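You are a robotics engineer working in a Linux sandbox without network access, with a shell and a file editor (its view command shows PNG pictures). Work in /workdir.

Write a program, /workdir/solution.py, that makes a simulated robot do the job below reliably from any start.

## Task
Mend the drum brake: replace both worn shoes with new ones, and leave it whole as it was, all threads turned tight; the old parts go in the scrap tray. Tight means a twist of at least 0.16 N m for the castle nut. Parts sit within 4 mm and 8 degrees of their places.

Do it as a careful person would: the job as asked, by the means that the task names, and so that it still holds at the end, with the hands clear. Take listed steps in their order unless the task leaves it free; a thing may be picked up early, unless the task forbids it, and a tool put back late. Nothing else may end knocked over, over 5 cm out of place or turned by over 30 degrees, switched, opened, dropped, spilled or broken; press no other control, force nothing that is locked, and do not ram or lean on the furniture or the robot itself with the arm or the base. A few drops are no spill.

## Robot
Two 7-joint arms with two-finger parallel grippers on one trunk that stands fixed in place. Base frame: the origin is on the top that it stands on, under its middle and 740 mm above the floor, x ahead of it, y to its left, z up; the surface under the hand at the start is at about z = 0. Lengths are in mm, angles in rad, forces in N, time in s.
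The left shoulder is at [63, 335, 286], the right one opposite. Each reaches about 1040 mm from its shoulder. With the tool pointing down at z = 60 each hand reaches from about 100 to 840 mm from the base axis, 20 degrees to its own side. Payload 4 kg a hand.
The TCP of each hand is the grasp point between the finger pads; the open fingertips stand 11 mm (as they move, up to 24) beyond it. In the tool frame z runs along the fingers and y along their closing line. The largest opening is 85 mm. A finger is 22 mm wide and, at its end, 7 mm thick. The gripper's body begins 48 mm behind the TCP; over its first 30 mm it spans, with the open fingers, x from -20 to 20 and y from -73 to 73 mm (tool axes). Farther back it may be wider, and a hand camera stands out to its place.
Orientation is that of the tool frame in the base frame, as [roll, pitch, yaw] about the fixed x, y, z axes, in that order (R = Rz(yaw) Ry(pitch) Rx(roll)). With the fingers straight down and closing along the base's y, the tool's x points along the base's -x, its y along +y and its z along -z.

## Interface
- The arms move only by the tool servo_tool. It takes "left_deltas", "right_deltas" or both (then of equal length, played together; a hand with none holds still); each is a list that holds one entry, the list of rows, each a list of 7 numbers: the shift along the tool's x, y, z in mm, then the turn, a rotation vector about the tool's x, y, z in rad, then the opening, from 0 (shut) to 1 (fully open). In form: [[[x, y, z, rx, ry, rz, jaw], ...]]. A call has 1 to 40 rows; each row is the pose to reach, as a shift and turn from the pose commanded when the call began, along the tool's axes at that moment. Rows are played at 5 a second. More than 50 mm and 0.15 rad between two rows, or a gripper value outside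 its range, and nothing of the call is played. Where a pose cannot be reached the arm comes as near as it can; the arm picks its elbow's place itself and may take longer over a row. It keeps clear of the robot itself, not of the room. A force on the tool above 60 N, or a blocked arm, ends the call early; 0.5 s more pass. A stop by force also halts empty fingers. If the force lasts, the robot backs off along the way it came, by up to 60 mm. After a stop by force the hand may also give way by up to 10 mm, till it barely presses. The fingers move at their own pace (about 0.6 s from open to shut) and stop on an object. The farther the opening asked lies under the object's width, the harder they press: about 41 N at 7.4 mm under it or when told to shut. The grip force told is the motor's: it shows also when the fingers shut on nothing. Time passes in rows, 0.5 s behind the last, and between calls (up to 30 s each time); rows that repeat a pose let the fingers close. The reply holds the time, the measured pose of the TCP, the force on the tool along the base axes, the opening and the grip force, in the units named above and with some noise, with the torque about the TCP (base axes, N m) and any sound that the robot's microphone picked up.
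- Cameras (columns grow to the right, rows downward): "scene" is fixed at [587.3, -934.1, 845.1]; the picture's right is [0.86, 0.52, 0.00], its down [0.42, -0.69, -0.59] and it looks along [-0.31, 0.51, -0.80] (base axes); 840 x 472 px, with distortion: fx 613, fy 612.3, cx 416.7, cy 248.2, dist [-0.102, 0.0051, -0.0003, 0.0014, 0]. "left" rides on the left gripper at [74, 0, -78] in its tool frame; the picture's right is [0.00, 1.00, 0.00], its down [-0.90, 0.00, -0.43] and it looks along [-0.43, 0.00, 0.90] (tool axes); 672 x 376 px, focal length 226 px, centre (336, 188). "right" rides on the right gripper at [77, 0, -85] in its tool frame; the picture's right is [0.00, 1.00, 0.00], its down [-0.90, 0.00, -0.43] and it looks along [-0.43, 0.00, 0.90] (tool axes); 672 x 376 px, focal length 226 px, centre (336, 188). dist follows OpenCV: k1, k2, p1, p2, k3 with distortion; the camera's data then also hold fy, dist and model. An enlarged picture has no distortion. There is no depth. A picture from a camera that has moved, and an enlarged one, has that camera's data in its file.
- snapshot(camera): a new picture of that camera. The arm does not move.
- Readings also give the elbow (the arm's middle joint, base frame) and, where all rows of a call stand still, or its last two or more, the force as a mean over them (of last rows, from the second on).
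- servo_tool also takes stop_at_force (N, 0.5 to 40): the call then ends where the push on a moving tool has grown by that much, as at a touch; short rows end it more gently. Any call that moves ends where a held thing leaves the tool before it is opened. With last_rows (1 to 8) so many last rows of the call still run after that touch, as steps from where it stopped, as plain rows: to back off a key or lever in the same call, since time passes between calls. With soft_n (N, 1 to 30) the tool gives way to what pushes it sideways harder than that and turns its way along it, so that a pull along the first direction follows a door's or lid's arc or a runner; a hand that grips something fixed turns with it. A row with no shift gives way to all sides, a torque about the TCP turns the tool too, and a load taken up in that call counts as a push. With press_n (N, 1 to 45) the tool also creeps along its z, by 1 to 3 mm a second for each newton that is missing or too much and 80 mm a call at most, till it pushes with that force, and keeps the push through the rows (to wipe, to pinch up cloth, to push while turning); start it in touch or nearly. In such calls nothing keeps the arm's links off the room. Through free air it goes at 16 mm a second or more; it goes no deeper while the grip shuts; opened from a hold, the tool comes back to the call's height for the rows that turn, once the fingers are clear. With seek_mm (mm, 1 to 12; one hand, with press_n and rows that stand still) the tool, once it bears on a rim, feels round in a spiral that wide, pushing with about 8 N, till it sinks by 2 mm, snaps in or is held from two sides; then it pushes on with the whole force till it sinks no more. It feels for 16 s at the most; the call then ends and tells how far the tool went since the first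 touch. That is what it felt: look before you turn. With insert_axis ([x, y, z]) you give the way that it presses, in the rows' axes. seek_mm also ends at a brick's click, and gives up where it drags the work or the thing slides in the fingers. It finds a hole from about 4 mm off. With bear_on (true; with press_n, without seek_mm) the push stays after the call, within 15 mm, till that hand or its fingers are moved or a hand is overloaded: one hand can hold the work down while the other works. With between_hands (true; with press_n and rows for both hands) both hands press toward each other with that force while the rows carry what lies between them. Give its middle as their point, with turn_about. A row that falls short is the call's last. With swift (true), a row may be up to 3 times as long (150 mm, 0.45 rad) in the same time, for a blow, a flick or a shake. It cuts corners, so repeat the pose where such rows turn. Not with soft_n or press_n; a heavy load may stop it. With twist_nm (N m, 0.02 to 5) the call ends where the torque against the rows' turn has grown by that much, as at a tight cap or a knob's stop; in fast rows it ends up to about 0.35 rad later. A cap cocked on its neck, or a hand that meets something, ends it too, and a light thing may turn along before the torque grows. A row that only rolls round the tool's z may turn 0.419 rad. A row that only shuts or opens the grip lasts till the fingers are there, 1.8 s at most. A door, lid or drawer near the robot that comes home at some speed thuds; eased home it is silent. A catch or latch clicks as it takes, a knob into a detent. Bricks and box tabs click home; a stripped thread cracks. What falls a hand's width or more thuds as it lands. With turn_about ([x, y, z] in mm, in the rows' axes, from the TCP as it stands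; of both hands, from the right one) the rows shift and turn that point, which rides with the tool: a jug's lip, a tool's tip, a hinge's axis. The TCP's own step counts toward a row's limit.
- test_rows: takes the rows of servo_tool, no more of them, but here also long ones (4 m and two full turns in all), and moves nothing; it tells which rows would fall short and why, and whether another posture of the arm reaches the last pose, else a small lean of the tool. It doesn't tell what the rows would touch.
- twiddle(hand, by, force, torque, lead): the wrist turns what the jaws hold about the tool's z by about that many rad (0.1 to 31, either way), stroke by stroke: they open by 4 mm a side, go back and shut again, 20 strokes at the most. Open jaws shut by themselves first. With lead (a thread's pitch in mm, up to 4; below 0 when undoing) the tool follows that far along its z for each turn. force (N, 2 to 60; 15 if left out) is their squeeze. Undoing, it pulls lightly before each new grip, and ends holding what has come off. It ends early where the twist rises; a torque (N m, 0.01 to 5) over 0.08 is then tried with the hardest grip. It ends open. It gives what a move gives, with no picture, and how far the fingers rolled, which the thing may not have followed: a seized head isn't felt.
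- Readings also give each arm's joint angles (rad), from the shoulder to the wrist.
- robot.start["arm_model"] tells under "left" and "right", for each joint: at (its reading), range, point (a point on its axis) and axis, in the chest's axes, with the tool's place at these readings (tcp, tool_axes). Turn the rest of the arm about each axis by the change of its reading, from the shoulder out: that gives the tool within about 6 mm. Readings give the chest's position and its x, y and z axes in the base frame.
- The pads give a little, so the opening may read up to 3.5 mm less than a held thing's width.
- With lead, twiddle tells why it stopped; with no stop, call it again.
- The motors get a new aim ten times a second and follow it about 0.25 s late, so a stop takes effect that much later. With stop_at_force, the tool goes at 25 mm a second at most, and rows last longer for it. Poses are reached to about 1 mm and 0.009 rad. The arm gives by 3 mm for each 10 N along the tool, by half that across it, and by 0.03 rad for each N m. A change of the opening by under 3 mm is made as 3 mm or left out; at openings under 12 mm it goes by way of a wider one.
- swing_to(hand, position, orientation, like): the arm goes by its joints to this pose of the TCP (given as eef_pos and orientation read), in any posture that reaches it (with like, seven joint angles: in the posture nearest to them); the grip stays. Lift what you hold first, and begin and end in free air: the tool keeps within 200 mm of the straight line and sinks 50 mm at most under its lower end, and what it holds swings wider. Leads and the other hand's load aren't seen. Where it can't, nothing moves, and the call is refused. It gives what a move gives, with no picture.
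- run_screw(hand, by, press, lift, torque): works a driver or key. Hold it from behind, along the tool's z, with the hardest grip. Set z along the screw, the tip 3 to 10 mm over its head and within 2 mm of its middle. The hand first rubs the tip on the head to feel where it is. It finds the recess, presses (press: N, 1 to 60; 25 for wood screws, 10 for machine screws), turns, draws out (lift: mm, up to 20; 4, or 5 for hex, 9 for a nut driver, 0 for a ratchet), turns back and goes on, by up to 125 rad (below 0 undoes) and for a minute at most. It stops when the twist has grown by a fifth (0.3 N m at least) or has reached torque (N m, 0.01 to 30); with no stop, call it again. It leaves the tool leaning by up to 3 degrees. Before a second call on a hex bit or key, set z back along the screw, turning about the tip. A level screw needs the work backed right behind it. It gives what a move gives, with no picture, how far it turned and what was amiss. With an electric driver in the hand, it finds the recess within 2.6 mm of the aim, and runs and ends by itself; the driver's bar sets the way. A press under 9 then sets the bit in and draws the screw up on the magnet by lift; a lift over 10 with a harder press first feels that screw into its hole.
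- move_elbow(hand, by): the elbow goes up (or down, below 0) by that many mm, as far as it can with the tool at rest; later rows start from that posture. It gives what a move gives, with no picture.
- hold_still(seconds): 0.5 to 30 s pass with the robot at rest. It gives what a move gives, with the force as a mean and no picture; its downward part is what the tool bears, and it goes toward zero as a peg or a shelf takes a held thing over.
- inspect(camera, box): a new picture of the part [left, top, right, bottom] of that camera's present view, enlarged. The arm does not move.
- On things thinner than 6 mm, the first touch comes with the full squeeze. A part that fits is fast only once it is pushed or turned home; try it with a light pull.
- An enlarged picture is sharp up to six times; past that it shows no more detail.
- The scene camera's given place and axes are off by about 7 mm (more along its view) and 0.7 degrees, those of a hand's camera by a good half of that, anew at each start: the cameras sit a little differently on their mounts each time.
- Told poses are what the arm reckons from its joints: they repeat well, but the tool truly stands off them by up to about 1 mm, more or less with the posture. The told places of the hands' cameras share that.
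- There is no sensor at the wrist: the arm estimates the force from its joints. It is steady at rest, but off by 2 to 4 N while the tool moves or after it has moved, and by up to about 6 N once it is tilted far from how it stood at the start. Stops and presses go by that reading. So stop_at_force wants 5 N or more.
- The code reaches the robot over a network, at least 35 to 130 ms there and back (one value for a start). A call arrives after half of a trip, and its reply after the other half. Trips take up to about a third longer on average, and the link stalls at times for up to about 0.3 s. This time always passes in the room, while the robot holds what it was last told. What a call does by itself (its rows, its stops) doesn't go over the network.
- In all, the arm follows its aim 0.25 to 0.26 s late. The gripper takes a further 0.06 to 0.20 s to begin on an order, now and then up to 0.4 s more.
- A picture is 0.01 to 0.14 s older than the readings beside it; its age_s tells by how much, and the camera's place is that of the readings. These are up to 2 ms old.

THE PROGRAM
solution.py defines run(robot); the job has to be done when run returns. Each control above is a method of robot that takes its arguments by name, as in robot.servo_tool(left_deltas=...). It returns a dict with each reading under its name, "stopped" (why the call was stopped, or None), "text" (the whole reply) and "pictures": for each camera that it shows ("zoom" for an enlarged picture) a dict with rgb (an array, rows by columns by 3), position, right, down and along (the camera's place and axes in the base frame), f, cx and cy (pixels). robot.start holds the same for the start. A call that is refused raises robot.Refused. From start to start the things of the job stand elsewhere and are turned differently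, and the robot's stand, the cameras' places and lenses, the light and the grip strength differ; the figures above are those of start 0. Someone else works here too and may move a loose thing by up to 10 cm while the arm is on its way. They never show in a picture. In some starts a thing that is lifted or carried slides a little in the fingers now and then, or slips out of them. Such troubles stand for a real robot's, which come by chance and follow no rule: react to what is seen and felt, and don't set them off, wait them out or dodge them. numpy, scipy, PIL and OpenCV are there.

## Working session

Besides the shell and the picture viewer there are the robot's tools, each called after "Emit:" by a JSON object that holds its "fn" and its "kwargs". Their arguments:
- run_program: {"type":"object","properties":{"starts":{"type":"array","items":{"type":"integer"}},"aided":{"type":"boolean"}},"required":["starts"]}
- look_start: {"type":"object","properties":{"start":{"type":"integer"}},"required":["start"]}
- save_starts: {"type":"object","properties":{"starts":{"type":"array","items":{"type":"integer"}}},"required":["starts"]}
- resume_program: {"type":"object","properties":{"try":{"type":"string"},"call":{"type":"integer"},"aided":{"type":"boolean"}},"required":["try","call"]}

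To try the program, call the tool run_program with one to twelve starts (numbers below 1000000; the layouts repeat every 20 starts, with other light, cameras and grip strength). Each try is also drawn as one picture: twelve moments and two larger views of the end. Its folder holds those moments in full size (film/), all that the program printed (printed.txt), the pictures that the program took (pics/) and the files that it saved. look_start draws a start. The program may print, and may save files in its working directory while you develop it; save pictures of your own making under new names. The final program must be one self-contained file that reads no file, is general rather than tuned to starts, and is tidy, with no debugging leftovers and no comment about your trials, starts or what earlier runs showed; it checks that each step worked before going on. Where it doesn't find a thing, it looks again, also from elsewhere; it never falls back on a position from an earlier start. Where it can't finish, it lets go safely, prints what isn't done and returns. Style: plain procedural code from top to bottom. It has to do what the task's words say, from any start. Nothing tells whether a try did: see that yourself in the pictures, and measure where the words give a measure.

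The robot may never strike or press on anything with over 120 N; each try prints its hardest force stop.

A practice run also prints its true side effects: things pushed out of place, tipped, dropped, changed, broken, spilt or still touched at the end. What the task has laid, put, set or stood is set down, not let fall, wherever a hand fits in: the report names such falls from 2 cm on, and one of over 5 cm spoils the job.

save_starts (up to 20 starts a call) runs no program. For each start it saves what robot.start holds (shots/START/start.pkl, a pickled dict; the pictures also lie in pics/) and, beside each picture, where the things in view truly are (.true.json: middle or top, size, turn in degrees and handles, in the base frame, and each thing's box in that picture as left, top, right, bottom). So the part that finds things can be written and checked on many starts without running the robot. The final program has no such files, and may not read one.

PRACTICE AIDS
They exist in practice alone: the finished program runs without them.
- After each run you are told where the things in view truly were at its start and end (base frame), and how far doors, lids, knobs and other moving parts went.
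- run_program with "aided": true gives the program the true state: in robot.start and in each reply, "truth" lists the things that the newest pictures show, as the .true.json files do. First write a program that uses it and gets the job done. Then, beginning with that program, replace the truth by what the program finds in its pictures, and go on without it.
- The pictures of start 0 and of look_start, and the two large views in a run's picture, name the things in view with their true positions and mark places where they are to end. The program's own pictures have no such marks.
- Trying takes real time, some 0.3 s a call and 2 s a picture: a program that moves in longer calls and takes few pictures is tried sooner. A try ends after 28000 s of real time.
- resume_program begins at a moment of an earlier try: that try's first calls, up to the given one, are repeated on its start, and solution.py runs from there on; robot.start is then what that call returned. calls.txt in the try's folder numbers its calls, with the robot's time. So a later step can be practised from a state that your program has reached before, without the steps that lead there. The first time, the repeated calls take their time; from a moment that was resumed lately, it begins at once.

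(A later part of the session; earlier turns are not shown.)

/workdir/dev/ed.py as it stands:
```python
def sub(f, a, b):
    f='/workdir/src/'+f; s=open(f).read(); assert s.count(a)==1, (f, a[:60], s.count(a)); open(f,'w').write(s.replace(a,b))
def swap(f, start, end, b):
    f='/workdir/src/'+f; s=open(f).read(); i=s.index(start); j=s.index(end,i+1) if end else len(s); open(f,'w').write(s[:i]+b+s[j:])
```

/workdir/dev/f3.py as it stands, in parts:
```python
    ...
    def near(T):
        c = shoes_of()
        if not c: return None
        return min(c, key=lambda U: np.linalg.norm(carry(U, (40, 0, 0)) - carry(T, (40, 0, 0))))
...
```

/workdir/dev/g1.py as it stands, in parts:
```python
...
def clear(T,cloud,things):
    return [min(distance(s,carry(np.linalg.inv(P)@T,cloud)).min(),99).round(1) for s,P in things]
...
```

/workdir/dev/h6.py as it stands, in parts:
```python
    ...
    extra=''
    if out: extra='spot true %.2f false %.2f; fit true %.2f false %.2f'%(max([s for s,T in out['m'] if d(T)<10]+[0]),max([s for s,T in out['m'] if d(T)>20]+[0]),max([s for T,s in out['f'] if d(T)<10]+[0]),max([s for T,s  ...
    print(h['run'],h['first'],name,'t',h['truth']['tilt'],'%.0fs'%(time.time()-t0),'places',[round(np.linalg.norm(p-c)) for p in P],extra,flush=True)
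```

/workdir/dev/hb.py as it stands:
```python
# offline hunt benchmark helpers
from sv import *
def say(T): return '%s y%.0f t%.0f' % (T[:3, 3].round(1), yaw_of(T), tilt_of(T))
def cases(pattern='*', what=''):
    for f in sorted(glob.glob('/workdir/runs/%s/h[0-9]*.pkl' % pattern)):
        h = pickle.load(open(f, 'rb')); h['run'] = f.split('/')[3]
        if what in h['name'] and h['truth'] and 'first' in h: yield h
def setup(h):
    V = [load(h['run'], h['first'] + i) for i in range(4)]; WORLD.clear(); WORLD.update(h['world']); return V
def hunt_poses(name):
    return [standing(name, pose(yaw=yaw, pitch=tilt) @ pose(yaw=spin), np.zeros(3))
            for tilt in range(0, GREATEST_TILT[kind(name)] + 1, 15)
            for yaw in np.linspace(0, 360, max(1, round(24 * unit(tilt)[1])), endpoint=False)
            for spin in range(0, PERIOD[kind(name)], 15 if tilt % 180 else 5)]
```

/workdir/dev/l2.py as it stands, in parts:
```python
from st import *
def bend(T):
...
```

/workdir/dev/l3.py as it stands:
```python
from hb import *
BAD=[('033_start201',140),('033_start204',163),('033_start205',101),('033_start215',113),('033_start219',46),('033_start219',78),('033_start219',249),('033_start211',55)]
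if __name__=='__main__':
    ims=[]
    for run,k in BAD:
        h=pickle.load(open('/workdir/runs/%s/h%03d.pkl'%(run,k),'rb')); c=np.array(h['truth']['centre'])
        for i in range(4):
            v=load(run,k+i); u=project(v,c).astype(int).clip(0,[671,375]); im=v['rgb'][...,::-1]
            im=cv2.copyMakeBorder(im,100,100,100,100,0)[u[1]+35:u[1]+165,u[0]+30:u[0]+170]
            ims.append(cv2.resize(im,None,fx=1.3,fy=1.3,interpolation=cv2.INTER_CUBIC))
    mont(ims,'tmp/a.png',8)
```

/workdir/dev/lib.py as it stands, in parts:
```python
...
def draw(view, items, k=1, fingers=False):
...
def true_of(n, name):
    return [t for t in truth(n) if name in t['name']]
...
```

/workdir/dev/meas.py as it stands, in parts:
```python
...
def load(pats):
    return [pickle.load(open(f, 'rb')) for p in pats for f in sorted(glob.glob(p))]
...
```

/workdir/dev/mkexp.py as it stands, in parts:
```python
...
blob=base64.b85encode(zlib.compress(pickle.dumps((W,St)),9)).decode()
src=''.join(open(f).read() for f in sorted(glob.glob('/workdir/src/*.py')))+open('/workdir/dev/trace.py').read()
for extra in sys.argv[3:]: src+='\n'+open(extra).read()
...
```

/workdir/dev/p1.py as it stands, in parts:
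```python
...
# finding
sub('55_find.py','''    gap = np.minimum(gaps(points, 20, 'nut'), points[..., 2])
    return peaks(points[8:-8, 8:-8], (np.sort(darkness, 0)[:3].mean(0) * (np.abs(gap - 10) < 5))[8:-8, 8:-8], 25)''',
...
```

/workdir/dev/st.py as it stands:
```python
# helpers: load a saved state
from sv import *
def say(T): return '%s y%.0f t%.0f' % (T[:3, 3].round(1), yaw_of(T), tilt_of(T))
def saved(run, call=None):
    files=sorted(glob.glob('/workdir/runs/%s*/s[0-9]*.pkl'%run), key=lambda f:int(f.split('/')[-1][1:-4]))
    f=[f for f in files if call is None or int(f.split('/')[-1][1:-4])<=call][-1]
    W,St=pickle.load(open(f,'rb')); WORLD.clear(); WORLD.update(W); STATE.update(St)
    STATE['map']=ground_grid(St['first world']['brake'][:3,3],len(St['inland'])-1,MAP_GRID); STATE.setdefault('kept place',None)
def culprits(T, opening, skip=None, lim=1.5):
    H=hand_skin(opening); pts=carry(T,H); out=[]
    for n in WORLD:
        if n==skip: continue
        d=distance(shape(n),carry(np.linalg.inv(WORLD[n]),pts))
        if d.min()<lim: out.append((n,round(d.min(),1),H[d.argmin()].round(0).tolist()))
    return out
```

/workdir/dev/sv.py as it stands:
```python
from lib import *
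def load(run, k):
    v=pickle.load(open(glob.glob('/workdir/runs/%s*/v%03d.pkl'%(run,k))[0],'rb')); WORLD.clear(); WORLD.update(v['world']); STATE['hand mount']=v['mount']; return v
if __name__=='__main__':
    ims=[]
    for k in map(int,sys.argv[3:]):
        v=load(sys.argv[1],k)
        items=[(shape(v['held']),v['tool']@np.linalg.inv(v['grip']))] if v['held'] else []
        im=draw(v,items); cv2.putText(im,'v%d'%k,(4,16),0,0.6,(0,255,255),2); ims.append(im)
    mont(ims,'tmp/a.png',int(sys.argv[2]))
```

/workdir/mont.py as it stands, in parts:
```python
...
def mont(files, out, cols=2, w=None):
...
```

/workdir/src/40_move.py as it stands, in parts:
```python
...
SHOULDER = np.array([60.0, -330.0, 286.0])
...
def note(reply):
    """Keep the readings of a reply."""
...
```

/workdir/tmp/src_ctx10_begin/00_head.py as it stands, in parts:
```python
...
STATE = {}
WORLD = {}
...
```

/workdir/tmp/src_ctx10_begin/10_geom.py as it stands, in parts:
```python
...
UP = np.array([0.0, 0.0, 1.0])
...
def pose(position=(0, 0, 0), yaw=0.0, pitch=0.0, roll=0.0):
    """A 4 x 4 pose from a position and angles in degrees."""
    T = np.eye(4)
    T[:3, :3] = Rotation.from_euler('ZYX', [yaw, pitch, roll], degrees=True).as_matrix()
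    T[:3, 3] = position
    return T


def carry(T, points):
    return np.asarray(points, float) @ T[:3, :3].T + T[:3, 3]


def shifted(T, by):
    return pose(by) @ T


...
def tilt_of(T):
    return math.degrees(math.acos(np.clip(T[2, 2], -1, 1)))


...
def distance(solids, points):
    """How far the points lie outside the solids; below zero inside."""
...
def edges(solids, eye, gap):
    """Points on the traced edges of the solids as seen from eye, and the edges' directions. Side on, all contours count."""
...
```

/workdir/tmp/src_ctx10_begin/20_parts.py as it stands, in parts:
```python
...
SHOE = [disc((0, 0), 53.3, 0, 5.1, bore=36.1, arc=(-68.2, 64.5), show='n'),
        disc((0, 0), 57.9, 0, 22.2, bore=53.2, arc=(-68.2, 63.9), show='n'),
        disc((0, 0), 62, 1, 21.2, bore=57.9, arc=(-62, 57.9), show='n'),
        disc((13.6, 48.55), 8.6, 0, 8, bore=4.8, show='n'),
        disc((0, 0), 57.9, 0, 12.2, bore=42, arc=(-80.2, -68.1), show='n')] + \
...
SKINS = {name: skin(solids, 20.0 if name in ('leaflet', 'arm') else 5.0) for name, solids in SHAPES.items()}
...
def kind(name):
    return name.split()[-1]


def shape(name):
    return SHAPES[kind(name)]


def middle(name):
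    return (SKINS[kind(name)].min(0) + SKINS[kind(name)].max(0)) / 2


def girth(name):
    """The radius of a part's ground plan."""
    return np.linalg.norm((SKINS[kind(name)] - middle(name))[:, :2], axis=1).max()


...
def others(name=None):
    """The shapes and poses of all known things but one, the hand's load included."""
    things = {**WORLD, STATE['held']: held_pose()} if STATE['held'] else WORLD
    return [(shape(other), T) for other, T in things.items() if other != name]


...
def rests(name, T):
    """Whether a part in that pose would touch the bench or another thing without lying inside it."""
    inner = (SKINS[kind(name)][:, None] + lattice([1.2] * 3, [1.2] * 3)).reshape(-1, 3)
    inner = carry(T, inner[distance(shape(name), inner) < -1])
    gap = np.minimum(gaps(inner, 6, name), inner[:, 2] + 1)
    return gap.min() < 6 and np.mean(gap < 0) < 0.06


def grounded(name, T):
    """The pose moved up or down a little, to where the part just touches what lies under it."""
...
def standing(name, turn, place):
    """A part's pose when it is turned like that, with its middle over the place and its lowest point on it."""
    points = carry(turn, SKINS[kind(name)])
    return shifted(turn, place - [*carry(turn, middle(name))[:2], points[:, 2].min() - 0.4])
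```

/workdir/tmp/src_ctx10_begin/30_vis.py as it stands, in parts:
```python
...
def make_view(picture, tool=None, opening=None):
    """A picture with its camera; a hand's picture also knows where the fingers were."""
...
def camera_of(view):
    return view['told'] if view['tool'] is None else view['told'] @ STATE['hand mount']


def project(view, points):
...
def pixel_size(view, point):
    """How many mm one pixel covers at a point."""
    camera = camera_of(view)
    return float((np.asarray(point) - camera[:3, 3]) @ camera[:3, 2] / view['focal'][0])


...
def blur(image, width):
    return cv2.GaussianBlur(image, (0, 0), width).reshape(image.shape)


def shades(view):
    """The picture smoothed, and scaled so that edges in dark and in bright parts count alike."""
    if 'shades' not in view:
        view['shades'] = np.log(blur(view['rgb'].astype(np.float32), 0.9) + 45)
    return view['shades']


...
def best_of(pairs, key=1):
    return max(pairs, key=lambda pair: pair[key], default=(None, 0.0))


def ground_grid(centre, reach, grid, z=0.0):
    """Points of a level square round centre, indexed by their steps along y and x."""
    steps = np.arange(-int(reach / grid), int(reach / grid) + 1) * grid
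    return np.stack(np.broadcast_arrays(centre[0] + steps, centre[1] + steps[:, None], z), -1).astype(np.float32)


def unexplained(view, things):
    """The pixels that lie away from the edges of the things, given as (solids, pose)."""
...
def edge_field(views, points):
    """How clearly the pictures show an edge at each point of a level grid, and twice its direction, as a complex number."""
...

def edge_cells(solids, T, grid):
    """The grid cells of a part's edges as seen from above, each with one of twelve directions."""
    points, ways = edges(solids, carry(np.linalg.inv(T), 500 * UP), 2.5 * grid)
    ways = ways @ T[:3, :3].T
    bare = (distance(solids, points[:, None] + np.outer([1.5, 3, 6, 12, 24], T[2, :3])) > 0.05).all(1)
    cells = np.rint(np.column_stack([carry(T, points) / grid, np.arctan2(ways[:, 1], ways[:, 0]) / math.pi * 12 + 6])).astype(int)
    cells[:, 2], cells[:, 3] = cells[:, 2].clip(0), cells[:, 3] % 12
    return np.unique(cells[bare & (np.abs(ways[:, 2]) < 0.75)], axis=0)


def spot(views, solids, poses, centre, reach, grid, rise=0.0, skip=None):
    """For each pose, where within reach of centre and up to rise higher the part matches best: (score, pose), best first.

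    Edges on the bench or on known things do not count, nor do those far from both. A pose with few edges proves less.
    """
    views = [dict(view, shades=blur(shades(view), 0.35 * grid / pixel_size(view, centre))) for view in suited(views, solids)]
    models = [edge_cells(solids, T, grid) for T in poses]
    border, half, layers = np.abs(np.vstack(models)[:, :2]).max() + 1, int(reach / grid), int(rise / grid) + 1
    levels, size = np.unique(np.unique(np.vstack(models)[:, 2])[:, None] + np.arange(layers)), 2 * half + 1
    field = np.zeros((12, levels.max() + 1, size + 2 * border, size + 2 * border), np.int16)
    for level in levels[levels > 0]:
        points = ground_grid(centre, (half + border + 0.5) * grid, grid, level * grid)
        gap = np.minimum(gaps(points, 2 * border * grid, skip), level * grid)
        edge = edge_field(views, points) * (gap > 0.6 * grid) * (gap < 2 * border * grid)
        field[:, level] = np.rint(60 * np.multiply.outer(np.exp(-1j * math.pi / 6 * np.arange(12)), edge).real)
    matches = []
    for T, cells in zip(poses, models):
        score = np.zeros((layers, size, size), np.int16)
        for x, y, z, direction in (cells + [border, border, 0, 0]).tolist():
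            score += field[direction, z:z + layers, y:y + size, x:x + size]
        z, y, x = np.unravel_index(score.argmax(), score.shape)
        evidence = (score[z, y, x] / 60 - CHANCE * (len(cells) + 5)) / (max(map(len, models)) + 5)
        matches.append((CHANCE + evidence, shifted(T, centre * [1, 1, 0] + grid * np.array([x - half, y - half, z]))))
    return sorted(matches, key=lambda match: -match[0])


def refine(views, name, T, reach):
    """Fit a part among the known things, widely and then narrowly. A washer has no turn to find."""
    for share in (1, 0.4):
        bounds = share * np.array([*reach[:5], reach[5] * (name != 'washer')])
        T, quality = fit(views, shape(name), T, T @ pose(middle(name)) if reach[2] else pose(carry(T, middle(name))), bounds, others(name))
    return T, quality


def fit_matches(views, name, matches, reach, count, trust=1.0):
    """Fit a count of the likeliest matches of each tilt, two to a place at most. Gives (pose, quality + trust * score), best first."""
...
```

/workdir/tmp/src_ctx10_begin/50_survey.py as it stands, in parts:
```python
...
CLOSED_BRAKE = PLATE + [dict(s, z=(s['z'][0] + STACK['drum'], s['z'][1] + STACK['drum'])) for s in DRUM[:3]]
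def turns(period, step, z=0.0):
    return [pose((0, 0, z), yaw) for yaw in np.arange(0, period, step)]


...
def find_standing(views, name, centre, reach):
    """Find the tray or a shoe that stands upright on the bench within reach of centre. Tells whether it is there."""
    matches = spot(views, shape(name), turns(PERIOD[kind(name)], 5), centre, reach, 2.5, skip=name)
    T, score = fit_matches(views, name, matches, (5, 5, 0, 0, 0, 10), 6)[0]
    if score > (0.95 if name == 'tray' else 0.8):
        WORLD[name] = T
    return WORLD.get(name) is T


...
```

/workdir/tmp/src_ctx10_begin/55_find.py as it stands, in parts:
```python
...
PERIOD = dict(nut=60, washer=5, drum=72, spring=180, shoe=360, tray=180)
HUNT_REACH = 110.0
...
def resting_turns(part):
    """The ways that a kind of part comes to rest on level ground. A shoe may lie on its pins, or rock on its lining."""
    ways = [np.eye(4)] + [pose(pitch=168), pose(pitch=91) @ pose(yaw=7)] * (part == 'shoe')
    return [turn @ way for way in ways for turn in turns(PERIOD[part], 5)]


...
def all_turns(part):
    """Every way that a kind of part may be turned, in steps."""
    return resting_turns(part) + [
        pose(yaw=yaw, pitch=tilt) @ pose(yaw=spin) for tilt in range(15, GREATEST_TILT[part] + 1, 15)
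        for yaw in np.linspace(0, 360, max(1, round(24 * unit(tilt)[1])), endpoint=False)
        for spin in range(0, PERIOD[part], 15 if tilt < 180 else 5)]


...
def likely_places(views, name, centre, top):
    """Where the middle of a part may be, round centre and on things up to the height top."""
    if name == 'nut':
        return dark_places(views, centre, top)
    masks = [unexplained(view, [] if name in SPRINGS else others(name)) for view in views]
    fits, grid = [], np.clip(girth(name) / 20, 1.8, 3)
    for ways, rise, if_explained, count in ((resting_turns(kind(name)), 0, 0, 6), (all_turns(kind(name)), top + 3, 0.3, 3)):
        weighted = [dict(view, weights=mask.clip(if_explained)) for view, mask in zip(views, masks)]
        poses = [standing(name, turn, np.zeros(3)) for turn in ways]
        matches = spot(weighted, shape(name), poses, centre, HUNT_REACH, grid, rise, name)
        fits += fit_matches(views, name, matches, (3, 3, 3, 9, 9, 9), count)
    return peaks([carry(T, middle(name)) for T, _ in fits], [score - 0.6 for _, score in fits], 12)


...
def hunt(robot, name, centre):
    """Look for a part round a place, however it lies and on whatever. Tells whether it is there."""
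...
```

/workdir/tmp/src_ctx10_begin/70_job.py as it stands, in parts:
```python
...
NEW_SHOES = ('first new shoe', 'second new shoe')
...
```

View /workdir/tmp/a.png

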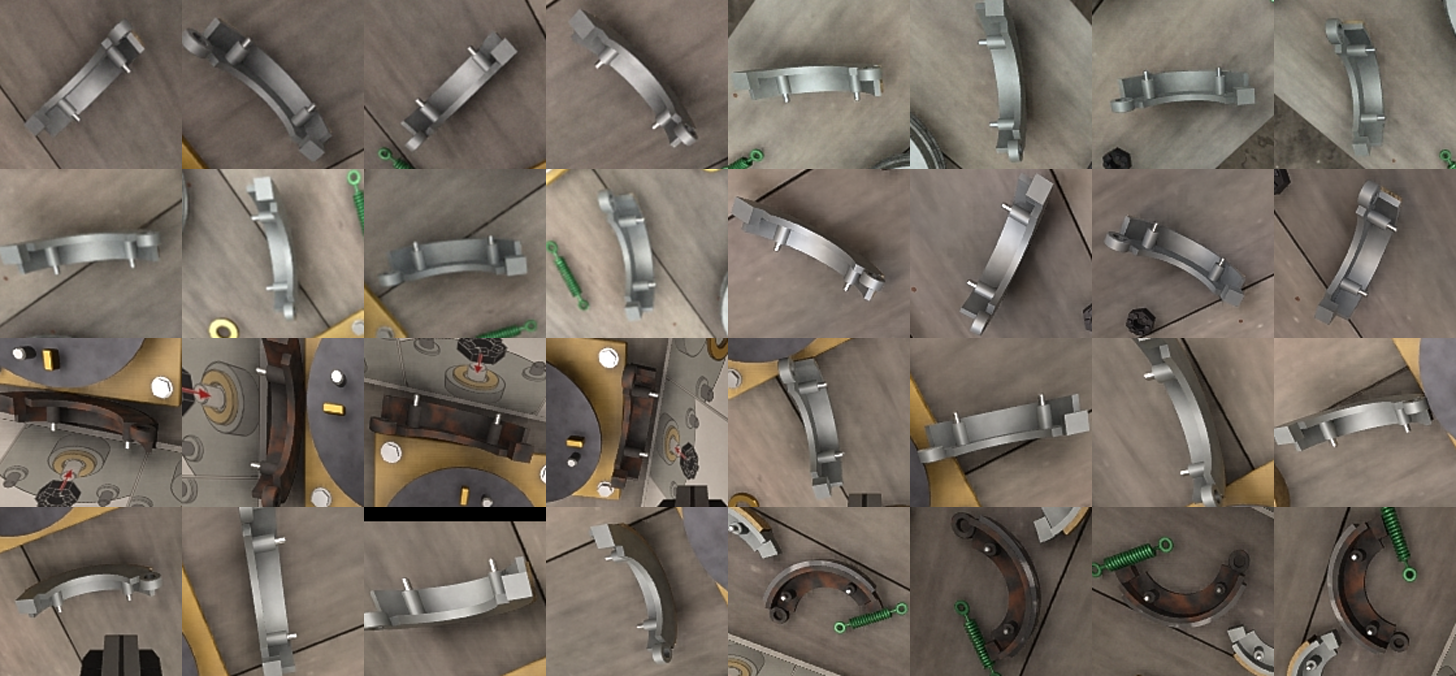

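```bash
cd /workdir && cat > dev/l4.py <<'E'
from hb import *
from l3 import BAD
import multiprocessing as mp
cv2.setNumThreads(1)
if len(sys.argv)>1: exec(open(sys.argv[1]).read(), hunt.__globals__)
def one(h):
    g=hunt.__globals__
    c=np.array(h['truth']['centre']); V=setup(h); name=h['name']; centre=h['centre']*[1,1,0]; t0=time.time()
    W=[dict(v,weights=unexplained(v,others(name))) for v in V]
    poses=[standing(name,t,np.zeros(3)) for t in resting_turns('shoe') if 80<tilt_of(t)<100]
    far=g['spot'](W,SHOE,poses,centre,110,3,0,name); near=g['spot'](W,SHOE,poses,c*[1,1,0],9,3,0,name)
    d=lambda T: np.linalg.norm(carry(T,middle(name))-c)
    T,q=best_of(refine(V,name,T,(3,3,3,9,9,9)) for _,T in near[:3])
    spin=np.degrees(np.arctan2(T[2,1],-T[2,0]))
    print(h['run'][-3:],h['first'],name[-9:],'true %.3f false %.3f rank %d'%(near[0][0],max(s for s,T in far if d(T)>20),sum(s>near[0][0] for s,T in far if d(T)>20)),'q %.2f spin %.1f d %.1f'%(q,spin,d(T)),len(edge_cells(SHOE,poses[0],3)),'%.0fs'%(time.time()-t0),flush=True)
if __name__=='__main__':
    L=[h for h in cases('03[03]*','shoe') if h['truth']['tilt']==90 and np.abs(np.array(h['truth']['centre'])-h['centre'])[:2].max()<105]
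    with mp.Pool(2) as p: p.map(one,L,1)
E
time python3 dev/l4.py
```

```text
217 27 worn shoe true 0.303 false 0.285 rank 0 q 0.74 spin 7.0 d 0.8 80 5s
217 47 worn shoe true 0.278 false 0.276 rank 0 q 0.75 spin 6.6 d 1.3 80 6s
217 91 worn shoe true 0.327 false 0.274 rank 0 q 0.71 spin 7.4 d 1.5 80 5s
217 75 worn shoe true 0.330 false 0.370 rank 6 q 0.72 spin 5.6 d 1.4 80 5s
219 34 worn shoe true 0.311 false 0.262 rank 0 q 0.73 spin 6.3 d 0.7 80 6s
219 54 worn shoe true 0.315 false 0.268 rank 0 q 0.76 spin 6.3 d 0.5 80 6s
201 31 worn shoe true 0.326 false 0.298 rank 0 q 0.72 spin 5.9 d 1.6 80 5s
201 74  new shoe true 0.259 false 0.295 rank 4 q 0.61 spin 5.7 d 0.7 80 6s
201 140  new shoe true 0.240 false 0.260 rank 12 q 0.64 spin 5.8 d 1.6 80 5s
204 33 worn shoe true 0.309 false 0.286 rank 0 q 0.73 spin 5.4 d 0.7 80 6s
204 101  new shoe true 0.276 false 0.270 rank 0 q 0.64 spin 6.2 d 0.5 80 6s
204 163  new shoe true 0.243 false 0.261 rank 4 q 0.61 spin 6.6 d 0.6 80 6s
205 31 worn shoe true 0.301 false 0.281 rank 0 q 0.71 spin 5.8 d 1.4 80 6s
205 101  new shoe true 0.249 false 0.294 rank 16 q 0.60 spin -1.1 d 0.6 80 5s
208 74  new shoe true 0.357 false 0.259 rank 0 q 0.66 spin 6.3 d 0.5 80 5s
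205 142  new shoe true 0.253 false 0.261 rank 1 q 0.60 spin -0.6 d 0.8 80 6s
211 121  new shoe true 0.274 false 0.255 rank 0 q 0.37 spin 9.0 d 8.7 80 5s
211 177  new shoe true 0.257 false 0.252 rank 0 q 0.69 spin -1.8 d 1.7 80 5s
215 113  new shoe true 0.248 false 0.270 rank 8 q 0.63 spin 6.2 d 1.8 80 5s
217 52 worn shoe true 0.276 false 0.295 rank 4 q 0.72 spin 4.6 d 0.5 80 5s
217 66 worn shoe true 0.263 false 0.263 rank 1 q 0.71 spin 6.6 d 0.6 80 5s
219 32 worn shoe true 0.298 false 0.291 rank 0 q 0.71 spin 6.4 d 0.9 80 6s
219 46 worn shoe true 0.190 false 0.244 rank 18 q 0.63 spin 6.0 d 0.6 80 5s
219 78  new shoe true 0.236 false 0.288 rank 15 q 0.64 spin -2.1 d 1.0 80 6s
219 224  new shoe true 0.281 false 0.307 rank 4 q 0.63 spin 6.3 d 0.6 80 5s
219 249  new shoe true 0.224 false 0.283 rank 23 q 0.62 spin -3.4 d 1.0 80 5s
real	1m12.249s
user	2m14.482s
sys	0m6.832s
```

```bash
cd /workdir && cat > dev/l5.py <<'E'
from hb import *
ims=[]
for run,k in (('033_start201',140),('033_start215',113)):
    h=pickle.load(open('/workdir/runs/%s/h%03d.pkl'%(run,k),'rb')); h['run']=run
    c=np.array(h['truth']['centre']); V=setup(h); name=h['name']
    poses=[standing(name,t,np.zeros(3)) for t in resting_turns('shoe') if 80<tilt_of(t)<100]
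    near=spot(V,SHOE,poses,c*[1,1,0],9,3,0,name); T,q=best_of(refine(V,name,T,(3,3,3,9,9,9)) for _,T in near[:3])
    print(near[0][0], say(near[0][1]), say(T), [pixel_size(v,c) for v in V], [(camera_of(v)[:3,3]-c).round() for v in V])
    cells=edge_cells(SHOE,shifted(T,-c*[1,1,0]),3)
    B=[dict(v,shades=blur(shades(v),0.35*3/pixel_size(v,c))) for v in V]
    for v in B:
        u=project(v,c).astype(int); im=cv2.resize(cv2.copyMakeBorder(v['rgb'][...,::-1],100,100,100,100,0)[u[1]+30:u[1]+170,u[0]+30:u[0]+170],None,fx=2.6,fy=2.6,interpolation=cv2.INTER_CUBIC)
        vals=[]
        for x,y,z,d in cells:
            P=ground_grid(c,3*30.5,3,z*3); e=edge_field([v],P)[30+y,30+x]; val=(np.exp(-1j*np.pi/6*d)*e).real; vals.append(val)
            p=(project(v,P[30+y,30+x])-u+70.5)*2.6
            cv2.circle(im,tuple(p.astype(int)),2,(0,int(255*np.clip(val*1.5,0,1)),int(255*np.clip(1-val*1.5,0,1))),-1)
        print(np.mean(vals).round(2),end=' '); ims.append(im)
mont(ims,'tmp/a.png',4)
E
python3 dev/l5.py
```

```text
0.240374531835206 [ 508.  -564.8   62.8] y63 t91 [ 513.8 -557.9   63. ] y56 t90 [1.0465306751617214, 0.9605487774799707, 1.049750712035475, 0.976228028458262] [array([ 49.,  49., 273.]), array([ 56., -72., 274.]), array([-63., -79., 273.]), array([-70.,  40., 273.])]
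0.31 0.29 0.28 0.23 0.24779026217228464 [ 477.4 -563.7   62.8] y88 t91 [ 477.3 -560.9   63. ] y81 t90 [1.0116139627665155, 0.9552624241991661, 1.104216445994614, 0.9972874458419638] [array([-60.,  66., 269.]), array([-44., -52., 268.]), array([ 73., -36., 270.]), array([ 57.,  81., 269.])]
0.29 0.32 0.36 0.37 
```

View /workdir/tmp/a.png

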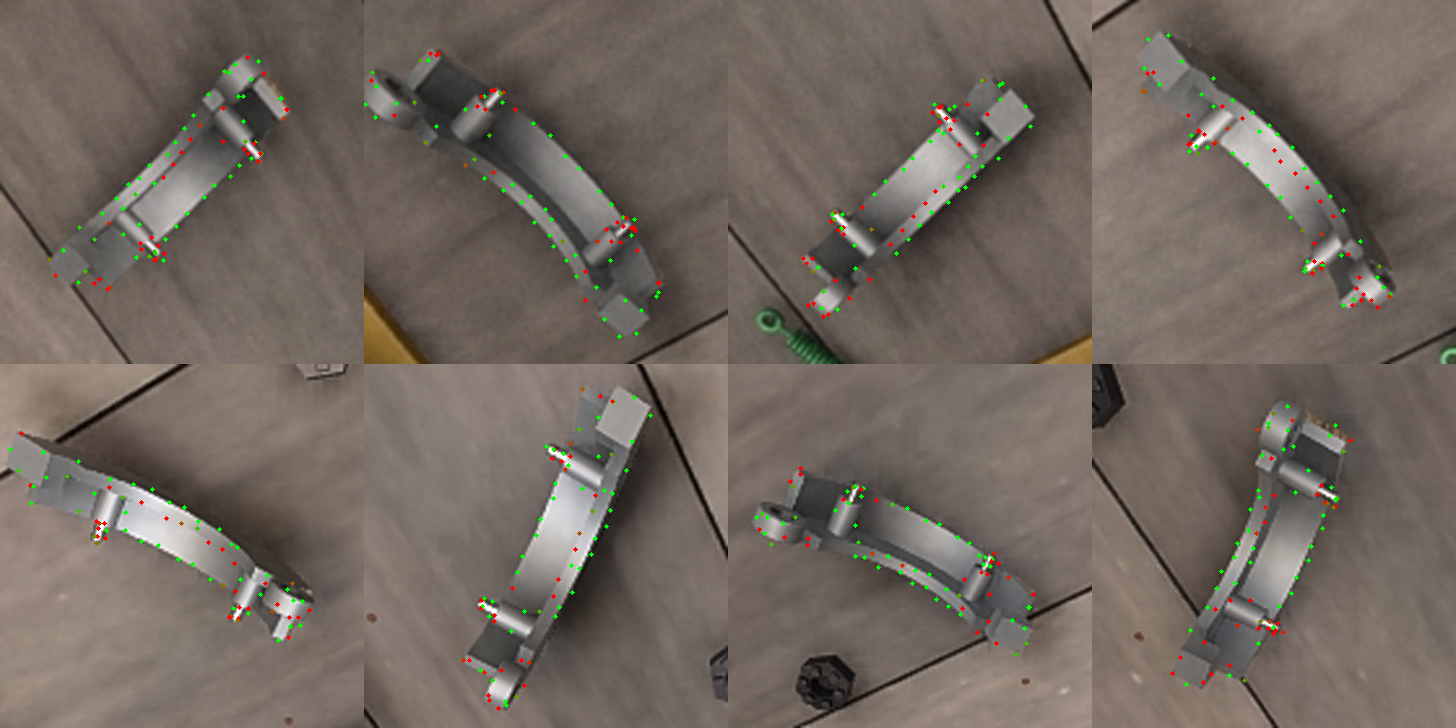

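```bash
cd /workdir && cat > dev/l4.py <<'E'
from hb import *
import multiprocessing as mp
cv2.setNumThreads(1)
g=hunt.__globals__; _ec=edge_cells; _edges=edges
def one(h):
    c=np.array(h['truth']['centre']); V=setup(h); name=h['name']; centre=h['centre']*[1,1,0]
    W=[dict(v,weights=unexplained(v,others(name))) for v in V]; out=[]
    d=lambda T: np.linalg.norm(carry(T,middle(name))-c)
    for small,dens,grid,spins in VAR:
        g['edges']=lambda solids,eye,gap: _edges([dict(s,show='') if s.get('radius',99)<small*grid else s for s in solids],eye,gap*dens/2.5)
        poses=[standing(name,t@pose(pitch=90.3)@pose(yaw=s),np.zeros(3)) for t in turns(360,5) for s in spins]; t0=time.time()
        far=spot(W,SHOE,poses,centre,110,grid,0,name); dt=time.time()-t0; near=spot(W,SHOE,poses,c*[1,1,0],9,grid,0,name)
        out.append((near[0][0],max(s for s,T in far if d(T)>20),dt)); g['edges']=_edges
    return out
VAR=eval(sys.argv[1])
if __name__=='__main__':
    L=[h for h in cases('03[03]*','shoe') if h['truth']['tilt']==90 and np.abs(np.array(h['truth']['centre'])-h['centre'])[:2].max()<105 and h['first'] not in (27,91,34,54,31,33,32)]
    with mp.Pool(2) as p: R=np.array(p.map(one,L,1))
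    for k,v in enumerate(VAR): print(v,R[:,k].mean(0).round(3),(100*(R[:,k,0]-R[:,k,1])).round().astype(int))
E
time python3 dev/l4.py "[(0,2.5,3,[7]),(1.2,2.5,3,[7]),(1.2,1.3,3,[7]),(1.2,2.5,2,[7]),(1.2,1.3,2,[6,-2]),(1.5,2.5,1.5,[6,-2])]"
```

```text
(0, 2.5, 3, [7]) [0.27  0.276 0.617] [ 2 -4 -3 -1  1  0 -4  0 10  3  1 -2  1  1 -4 -5 -1 -6]
(1.2, 2.5, 3, [7]) [0.305 0.327 0.573] [ 2 -5 -6 -2 -2 -3 -5 -2  8  4 -2 -4  0  0 -4 -7 -5 -6]
(1.2, 1.3, 3, [7]) [0.326 0.279 0.626] [ 8  5  5  3  7  1 -2  4 15  7  5  8  9  7  0 -3  9 -3]
(1.2, 2.5, 2, [7]) [0.328 0.256 1.334] [11  8  9  5 12  1  4  9 19  4  2  8 11 10  4  2 10  1]
(1.2, 1.3, 2, [6, -2]) [0.37  0.254 1.637] [17 12 11 10 10  7  6 14 25  8 11 15 16 11  3 10 14  8]
(1.5, 2.5, 1.5, [6, -2]) [0.362 0.243 3.205] [17 12  9  7 11  6  6 18 26  7 10 15 13 13  7 13 14  9]
real	1m43.062s
user	3m20.462s
sys	0m0.863s
```

```bash
cd /workdir && cat > dev/l6.py <<'E'
# survey scores on saved data
from sv import *
import multiprocessing as mp
cv2.setNumThreads(1)
def first(n):
    s=pickle.load(open('shots/%s/start.pkl'%n,'rb')); note(s); STATE['hand mount']=np.eye(4); WORLD.clear(); WORLD['arm']=pose(SHOULDER*[1,1,0])
    V=[make_view(s['pictures']['scene']),make_view(s['pictures']['right'],STATE['tool'],85)]
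    c=np.array(true_of(n,'brake drum')[0]['centre']) if true_of(n,'brake drum') else np.array([297,-396,0]); out=[]
    for v in V:
        m=spot([v],CLOSED_BRAKE,turns(90,5),SHOULDER+(250,0,0),450,3); ok=math.dist(m[0][1][:2,3],c[:2])<30
        out.append('%.2f%s'%(m[0][0],'' if ok else '!'))
    return '/'.join(out)
def wide(run):
    load(run,13); W=dict(WORLD); mount=STATE['hand mount']; V=[load(run,k) for k in (1,2,3,4)]; WORLD.clear(); WORLD['arm']=W['arm']
    b=spot(V,CLOSED_BRAKE,turns(90,3),W['brake'][:3,3],50,2)[0][0]
    STATE['hand mount']=mount; WORLD.update({k:W[k] for k in ('brake','drum','nut','washer','leaflet') if k in W}); out=[]
    for name in ('tray',*NEW_SHOES,'third shoe','other tray'):
        m=spot(V,shape(name),turns(PERIOD[kind(name)],5),W['brake'][:3,3],430,2.5,skip=name); T,s=fit_matches(V,name,m,(5,5,0,0,0,10),6)[0]
        ok=any(math.dist(T[:3,3],W[k][:3,3])<5 for k in ('tray',*NEW_SHOES)); out.append('%.2f%s'%(s,'' if ok else '!'))
        if ok: WORLD[name]=T
    return '%s %.2f '%(run[-3:],b)+' '.join(out)
if __name__=='__main__':
    with mp.Pool(2) as p:
        print(*p.map(first,sorted([d.split('/')[1] for d in glob.glob('shots/*/start.pkl')],key=int)[:24],1))
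        print(*p.map(wide,[d.split('/')[1] for d in sorted(glob.glob('runs/029*')+glob.glob('runs/030*'))[:20]],1),sep=' | ')
E
time python3 dev/l6.py
cat > /tmp/e2.py <<'E'
import sys; sys.path.insert(0,'/workdir/dev')
from ed import *
swap('30_vis.py','def edge_cells(','def spot(','''def edge_cells(solids, poses, grid):
    """For each pose the grid cells of a part's edges as seen from above, each with one of twelve directions."""
    solids, traced, models = [dict(s, show='') if s.get('radius', np.inf) < 1.2 * grid else s for s in solids], {}, []
    for T in poses:
        eye = tuple(carry(np.linalg.inv(T), 500 * UP).round())
        if eye not in traced:
            points, ways = edges(solids, np.array(eye), 1.3 * grid)
            bare = (distance(solids, points[:, None] + np.outer([1.5, 3, 6, 12, 24], T[2, :3])) > 0.05).all(1)
            traced[eye] = np.array([points, ways])[:, bare & (np.abs(ways @ T[2, :3]) < 0.75)]
        points, ways = traced[eye] @ T[:3, :3].T
        directions = np.arctan2(ways[:, 1], ways[:, 0]) / math.pi * 12 + 6
        cells = np.rint(np.column_stack([(points + T[:3, 3]) / grid, directions])).astype(int)
        cells[:, 2], cells[:, 3] = cells[:, 2].clip(0), cells[:, 3] % 12
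        models.append(np.unique(cells, axis=0))
    return models


''')
sub('30_vis.py',"models = [edge_cells(solids, T, grid) for T in poses]","models = edge_cells(solids, poses, grid)")
sub('55_find.py',"[pose(pitch=168), pose(pitch=91) @ pose(yaw=7)] * (part == 'shoe')","[pose(pitch=168), *(pose(pitch=90.3) @ pose(yaw=rock) for rock in (6, -2))] * (part == 'shoe')")
sub('55_find.py',"""    fits, grid = [], np.clip(girth(name) / 20, 1.8, 3)
    for ways, rise, if_explained, count in ((resting_turns(kind(name)), 0, 0, 6), (all_turns(kind(name)), top + 3, 0.3, 3)):
""","""    fits, part = [], kind(name)
    for ways, rise, coarsest, if_explained, count in ((resting_turns(part), 0, 2, 0, 4), (all_turns(part), top + 3, 3, 0.3, 3)):
""")
sub('55_find.py',"centre, HUNT_REACH, grid, rise, name)","centre, HUNT_REACH, np.clip(girth(name) / 20, 1.8, coarsest), rise, name)")
E
python3 /tmp/e2.py; time python3 dev/l6.py
```

```text
0.49/0.53 0.43/0.63 0.53/0.69 0.44/0.53 0.48/0.57 0.50/0.34 0.47/0.50 0.42/0.60 0.54/0.73 0.44/0.47 0.37/0.53 0.50/0.48 0.46/0.62 0.49/0.48 0.48/0.77 0.47/0.56 0.47/0.64 0.38/0.33 0.49/0.63 0.44/0.40
0.55/0.55 0.47/0.64 0.55/0.69 0.46/0.56 0.51/0.59 0.55/0.34 0.50/0.54 0.47/0.58 0.57/0.72 0.47/0.49 0.40/0.57 0.55/0.49 0.50/0.64 0.51/0.50 0.52/0.76 0.50/0.60 0.48/0.65 0.42/0.32 0.51/0.65 0.45/0.42multiprocessing.pool.RemoteTraceback: 
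"""
Traceback (most recent call last):
  File "/workdir/dev/l6.py", line 19, in wide
    ok=any(math.dist(T[:3,3],W[k][:3,3])<5 for k in ('tray',*NEW_SHOES)); out.append('%.2f%s'%(s,'' if ok else '!'))
  File "/workdir/dev/l6.py", line 19, in <genexpr>
    ok=any(math.dist(T[:3,3],W[k][:3,3])<5 for k in ('tray',*NEW_SHOES)); out.append('%.2f%s'%(s,'' if ok else '!'))
                             ~^^^
KeyError: 'second new shoe'
"""

The above exception was the direct cause of the following exception:

Traceback (most recent call last):
  File "/workdir/dev/l6.py", line 25, in <module>
    print(*p.map(wide,[d.split('/')[1] for d in sorted(glob.glob('runs/029*')+glob.glob('runs/030*'))[:20]],1),sep=' | ')
           ~~~~~^^^^^^^^^^^^^^^^^^^^^^^^^^^^^^^^^^^^^^^^^^^^^^^^^^^^^^^^^^^^^^^^^^^^^^^^^^^^^^^^^^^^^^^^^^^^^^
KeyError: 'second new shoe'

real	3m30.464s
user	6m48.327s
sys	0m4.498s
multiprocessing.pool.RemoteTraceback: 
"""
Traceback (most recent call last):
  File "/workdir/dev/l6.py", line 19, in wide
    ok=any(math.dist(T[:3,3],W[k][:3,3])<5 for k in ('tray',*NEW_SHOES)); out.append('%.2f%s'%(s,'' if ok else '!'))
  File "/workdir/dev/l6.py", line 19, in <genexpr>
    ok=any(math.dist(T[:3,3],W[k][:3,3])<5 for k in ('tray',*NEW_SHOES)); out.append('%.2f%s'%(s,'' if ok else '!'))
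                             ~^^^
KeyError: 'second new shoe'
"""

The above exception was the direct cause of the following exception:

Traceback (most recent call last):
  File "/workdir/dev/l6.py", line 25, in <module>
    print(*p.map(wide,[d.split('/')[1] for d in sorted(glob.glob('runs/029*')+glob.glob('runs/030*'))[:20]],1),sep=' | ')
           ~~~~~^^^^^^^^^^^^^^^^^^^^^^^^^^^^^^^^^^^^^^^^^^^^^^^^^^^^^^^^^^^^^^^^^^^^^^^^^^^^^^^^^^^^^^^^^^^^^^
KeyError: 'second new shoe'

real	3m6.387s
user	5m59.070s
sys	0m4.590s
```

```bash
cd /workdir && python3 - <<'E'
s=open('dev/l6.py').read()
s=s.replace("from sv import *","from st import *").replace("load(run,13); W=dict(WORLD)","saved(run); STATE['held']=None; W=dict(STATE['first world'])").replace("        print(*p.map(first","        if 0: print(*p.map(first")
open('dev/l6.py','w').write(s)
E
time python3 dev/l6.py 2>&1 | tail -5; (python3 dev/r4.py '03[03]*' shoe > tmp/r4_shoe.txt 2>&1 &)
```

```text
200 0.45 1.33 1.39 1.03 0.74! 0.00 | 201 0.31 1.50 1.29 1.23 0.63! 0.00 | 202 0.33 1.35 1.40 1.21 0.72! 0.00 | 203 0.54 1.39 1.40 1.25 0.76! 0.00 | 204 0.47 1.37 1.35 1.20 0.73! 0.00 | 205 0.64 1.32 1.22 1.19 0.78! 0.00 | 206 0.46 0.99 1.22 1.13 0.72! 0.59! | 207 0.42 1.42 1.33 1.29 0.78! 0.00 | 208 0.66 1.47 1.44 1.19 0.77! 0.00 | 209 0.62 1.16 1.24 0.87! 0.87! 0.00 | 210 0.45 1.32 1.37 1.11 0.71! 0.00 | 211 0.55 1.16 1.36 1.20 0.73! 0.00 | 212 0.32 1.29 1.39 1.28 0.72! 0.00 | 213 0.47 1.38 1.37 1.17 0.72! 0.00 | 214 0.56 1.34 1.16 1.15 0.68! 0.00 | 215 0.63 1.28 1.30 1.29 0.77! 0.00 | 216 0.50 1.44 1.41 1.34 0.77! 0.00 | 217 0.62 1.35 1.40 1.23 0.76! 0.00 | 218 0.37 1.22 1.23 1.17 0.74! 0.00 | 219 0.56 1.29 1.41 1.30 0.81! 0.00
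real	3m17.201s
user	6m24.709s
sys	0m3.236s
```

```bash
cd /workdir && head -2 runs/029_start209/log.txt runs/029_start206/log.txt | cut -c1-200; cat > dev/l7.py <<'E'
from st import *
ims=[]
for run,names in (('029_start209',NEW_SHOES),('029_start206',('tray',))):
    saved(run); STATE['held']=None; W=dict(STATE['first world']); mount=STATE['hand mount']; V=[load(run,k) for k in (1,2,3,4)]; WORLD.clear(); STATE['hand mount']=mount
    WORLD.update({k:T for k,T in W.items() if k not in names})
    for name in names:
        m=spot(V,shape(name),turns(PERIOD[kind(name)],5),W['brake'][:3,3],430,2.5,skip=name); F=fit_matches(V,name,m,(5,5,0,0,0,10),6)
        print(name,[(round(s,2),say(T)) for s,T in m[:2]],[(say(T),round(s,2)) for T,s in F[:3]]); WORLD[name]=F[0][0]
    ims+=[cv2.resize(draw(v,[(shape(n),WORLD[n]) for n in names]),None,fx=.6,fy=.6,interpolation=cv2.INTER_AREA) for v in V]
mont(ims,'tmp/a.png',4)
E
python3 dev/l7.py
```

```text
==> runs/029_start209/log.txt <==
 23   42 calibrate 0.76 [ 297.1 -396.    -0. ] y45.1 t0.0 [-0.7  2.1  3.4]
 41  102 survey tray [ 161.1 -139.7    0. ] y135.3 t0.0 first new shoe [ 299.  -509.3    0. ] y-87.3 t0.0 second new shoe [ 421.4 -672.6    0. ] y128.6 t0.0

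==> runs/029_start206/log.txt <==
 23   42 calibrate 0.76 [ 261.3 -360.2    0. ] y45.2 t0.0 [-2.  -0.6 -4.7]
 29   71 survey first new shoe [ 483.2 -372.7    0. ] y-143.2 t0.0 second new shoe [ 254.8 -559.7    0. ] y26.9 t0.0 tray [ 125.2 -104.     0. ] y135.2 t0.0
first new shoe [(np.float64(0.57), '[ 299.6 -511.     0. ] y-85 t0'), (np.float64(0.56), '[ 299.6 -508.5    0. ] y-90 t0')] [('[ 299.  -509.3    0. ] y-87 t0', np.float64(1.24)), ('[ 299.  -509.3    0. ] y-87 t0', np.float64(1.13)), ('[ 418.7 -661.5    0. ] y140 t0', np.float64(0.87))]
second new shoe [(np.float64(0.48), '[ 419.6 -671.     0. ] y130 t0'), (np.float64(0.45), '[ 419.6 -671.     0. ] y125 t0')] [('[ 418.7 -661.5    0. ] y140 t0', np.float64(0.87)), ('[ 414.2 -662.3    0. ] y142 t0', np.float64(0.78)), ('[ 411.5 -666.7    0. ] y105 t0', np.float64(0.73))]
tray [(np.float64(0.54), '[ 123.8 -102.7    0. ] y135 t0'), (np.float64(0.39), '[ 126.3 -102.7    0. ] y140 t0')] [('[ 124.5 -103.7    0. ] y135 t0', np.float64(0.99)), ('[629.9  43.6   0. ] y26 t0', np.float64(0.65)), ('[630.4  44.8   0. ] y111 t0', np.float64(0.59))]
```

View /workdir/tmp/a.png

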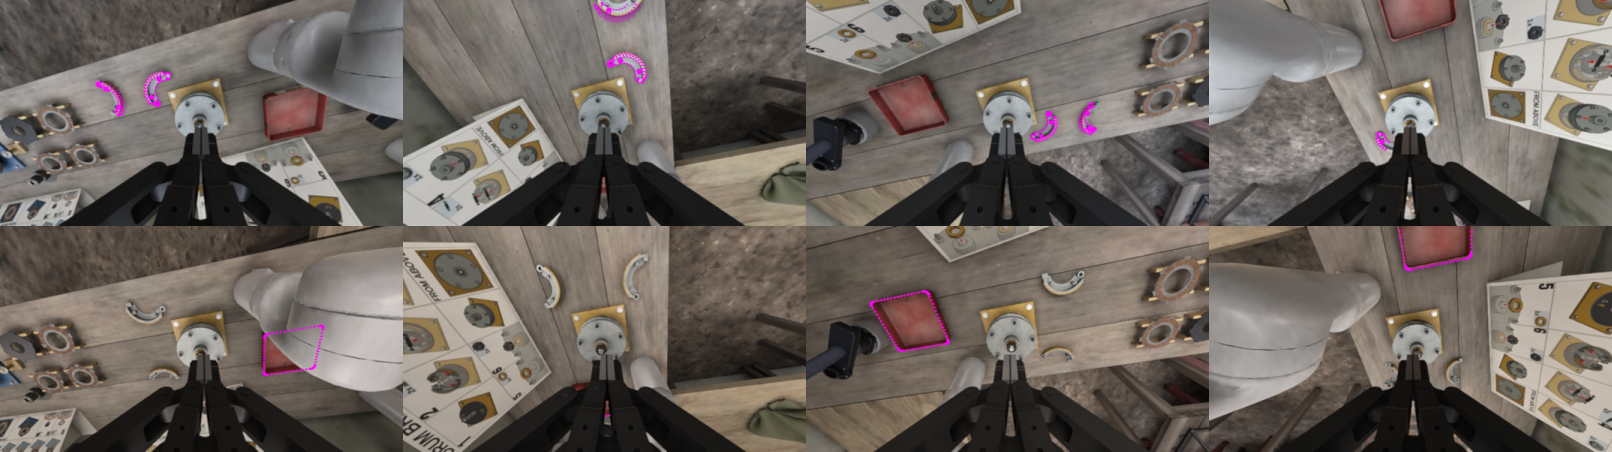

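```bash
cd /workdir && sed -i "s/(0.95 if name == 'tray' else 0.8)/(0.95 if name == 'tray' else 0.85)/" src/50_survey.py; sleep 570; wc -l tmp/r4_shoe.txt
```

```text
12 tmp/r4_shoe.txt
```

```bash
cd /workdir && for i in $(seq 57); do pgrep -f dev/r4.py >/dev/null || break; sleep 10; done; wc -l tmp/r4_shoe.txt; pgrep -f dev/r4.py | wc -l
```

```text
24 tmp/r4_shoe.txt
3
```

```bash
cd /workdir && cut -c10-130 tmp/r4_shoe.txt | sed 's/first //; s/second //; s/ shoe//; s/spot true/s/; s/fit true/f/; s/false //g'; cat > dev/l8.py <<'E'
from hb import *
h=pickle.load(open('runs/033_start211/h055.pkl','rb')); V=[load('033_start211',59+i) for i in range(4)]; WORLD.clear(); WORLD.update(h['world']); name=h['name']
T,q=refine(V,name,pose((349.5,-158.9,0),-101.7),(3,3,0,0,0,5)); print(say(T),q,rests(name,T),say(grounded(name,T)))
U,q=refine(V,name,T,(2,2,2,9,9,9)); print(say(U),q,rests(name,U))
print({n:round(distance(shape(n),carry(np.linalg.inv(W)@T,SKINS['shoe'])).min(),1) for n,W in WORLD.items()})
mont([cv2.resize(draw(v,[(SHOE,T)]+[(shape(n),W) for n,W in WORLD.items() if 'spring' in n or 'new' in n]),None,fx=.8,fy=.8,interpolation=cv2.INTER_AREA) for v in V[:2]],'tmp/a.png',2)
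E
python3 dev/l8.py
```

```text
217 47 worn t 90 101s places [1, 91, 83] s 0.34 0.38; f 1.08 0.71
217 27 worn t 90 112s places [1, 100, 84] s 0.33 0.45; f 1.07 0.75
217 75 worn t 90 93s places [1, 154, 165] s 0.41 0.53; f 1.08 0.86
217 91 worn t 90 103s places [2, 122, 18] s 0.39 0.42; f 1.06 0.67
219 34 worn t 90 97s places [1, 83, 12] s 0.40 0.42; f 1.08 0.80
219 54 worn t 90 92s places [1, 92, 111] s 0.36 0.45; f 1.12 0.79
201 31 worn t 90 86s places [1, 30, 30] s 0.44 0.46; f 1.15 0.78
201 45 worn t 9 91s places [1, 14, 25] s 0.41 0.40; f 1.18 0.77
201 74 new t 90 67s places [1, 116, 108] s 0.33 0.44; f 0.92 0.78
201 59 new t 165 108s places [2, 12, 15] s 0.55 0.40; f 1.20 0.76
201 91 new t 0 105s places [1, 14, 16] s 0.57 0.41; f 1.55 0.83
201 104 new t 0 101s places [1, 17, 22] s 0.60 0.50; f 1.54 0.93
201 114 new t 11 101s places [1, 14, 13] s 0.51 0.48; f 1.40 0.73
201 125 new t 168 95s places [1, 13, 12] s 0.57 0.45; f 1.22 0.75
201 140 new t 90 72s places [2, 138, 121] s 0.35 0.45; f 0.96 0.71
201 162 new t 0 88s places [1, 13, 16] s 0.55 0.43; f 1.51 0.94
204 33 worn t 90 112s places [1, 83, 102] s 0.35 0.46; f 1.09 0.83
204 47 worn t 0 107s places [1, 19, 19] s 0.46 0.42; f 1.28 0.79
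204 61 new t 54 114s places [8, 17, 13] s 0.28 0.43; f 0.73 0.70
204 78 new t 0 105s places [1, 18, 12] s 0.59 0.43; f 1.55 0.75
204 88 new t 0 111s places [1, 15, 19] s 0.55 0.46; f 1.54 0.79
204 101 new t 90 100s places [0, 157, 104] s 0.28 0.43; f 0.94 0.70
204 148 new t 168 104s places [1, 12, 12] s 0.55 0.43; f 1.25 0.84
204 118 new t 23 115s places [1, 18, 15] s 0.46 0.43; f 1.28 0.74
[ 349.9 -158.     0. ] y-102 t0 0.7132046686154122 False [ 349.9 -158.    -2.7] y-102 t0
[ 349.8 -158.2   -0.5] y-102 t0 0.7196046425733211 False
{'arm': np.float64(220.1), 'brake': np.float64(63.3), 'leaflet': np.float64(29.7), 'tray': np.float64(70.8), 'first new shoe': np.float64(14.1), 'second new shoe': np.float64(312.9), 'nut': np.float64(201.5), 'washer': np.float64(318.1), 'drum': np.float64(160.3), 'first spring': np.float64(-4.7), 'second spring': np.float64(280.8), 'first worn shoe': np.float64(182.8), 'second worn shoe': np.float64(13.1)}
```

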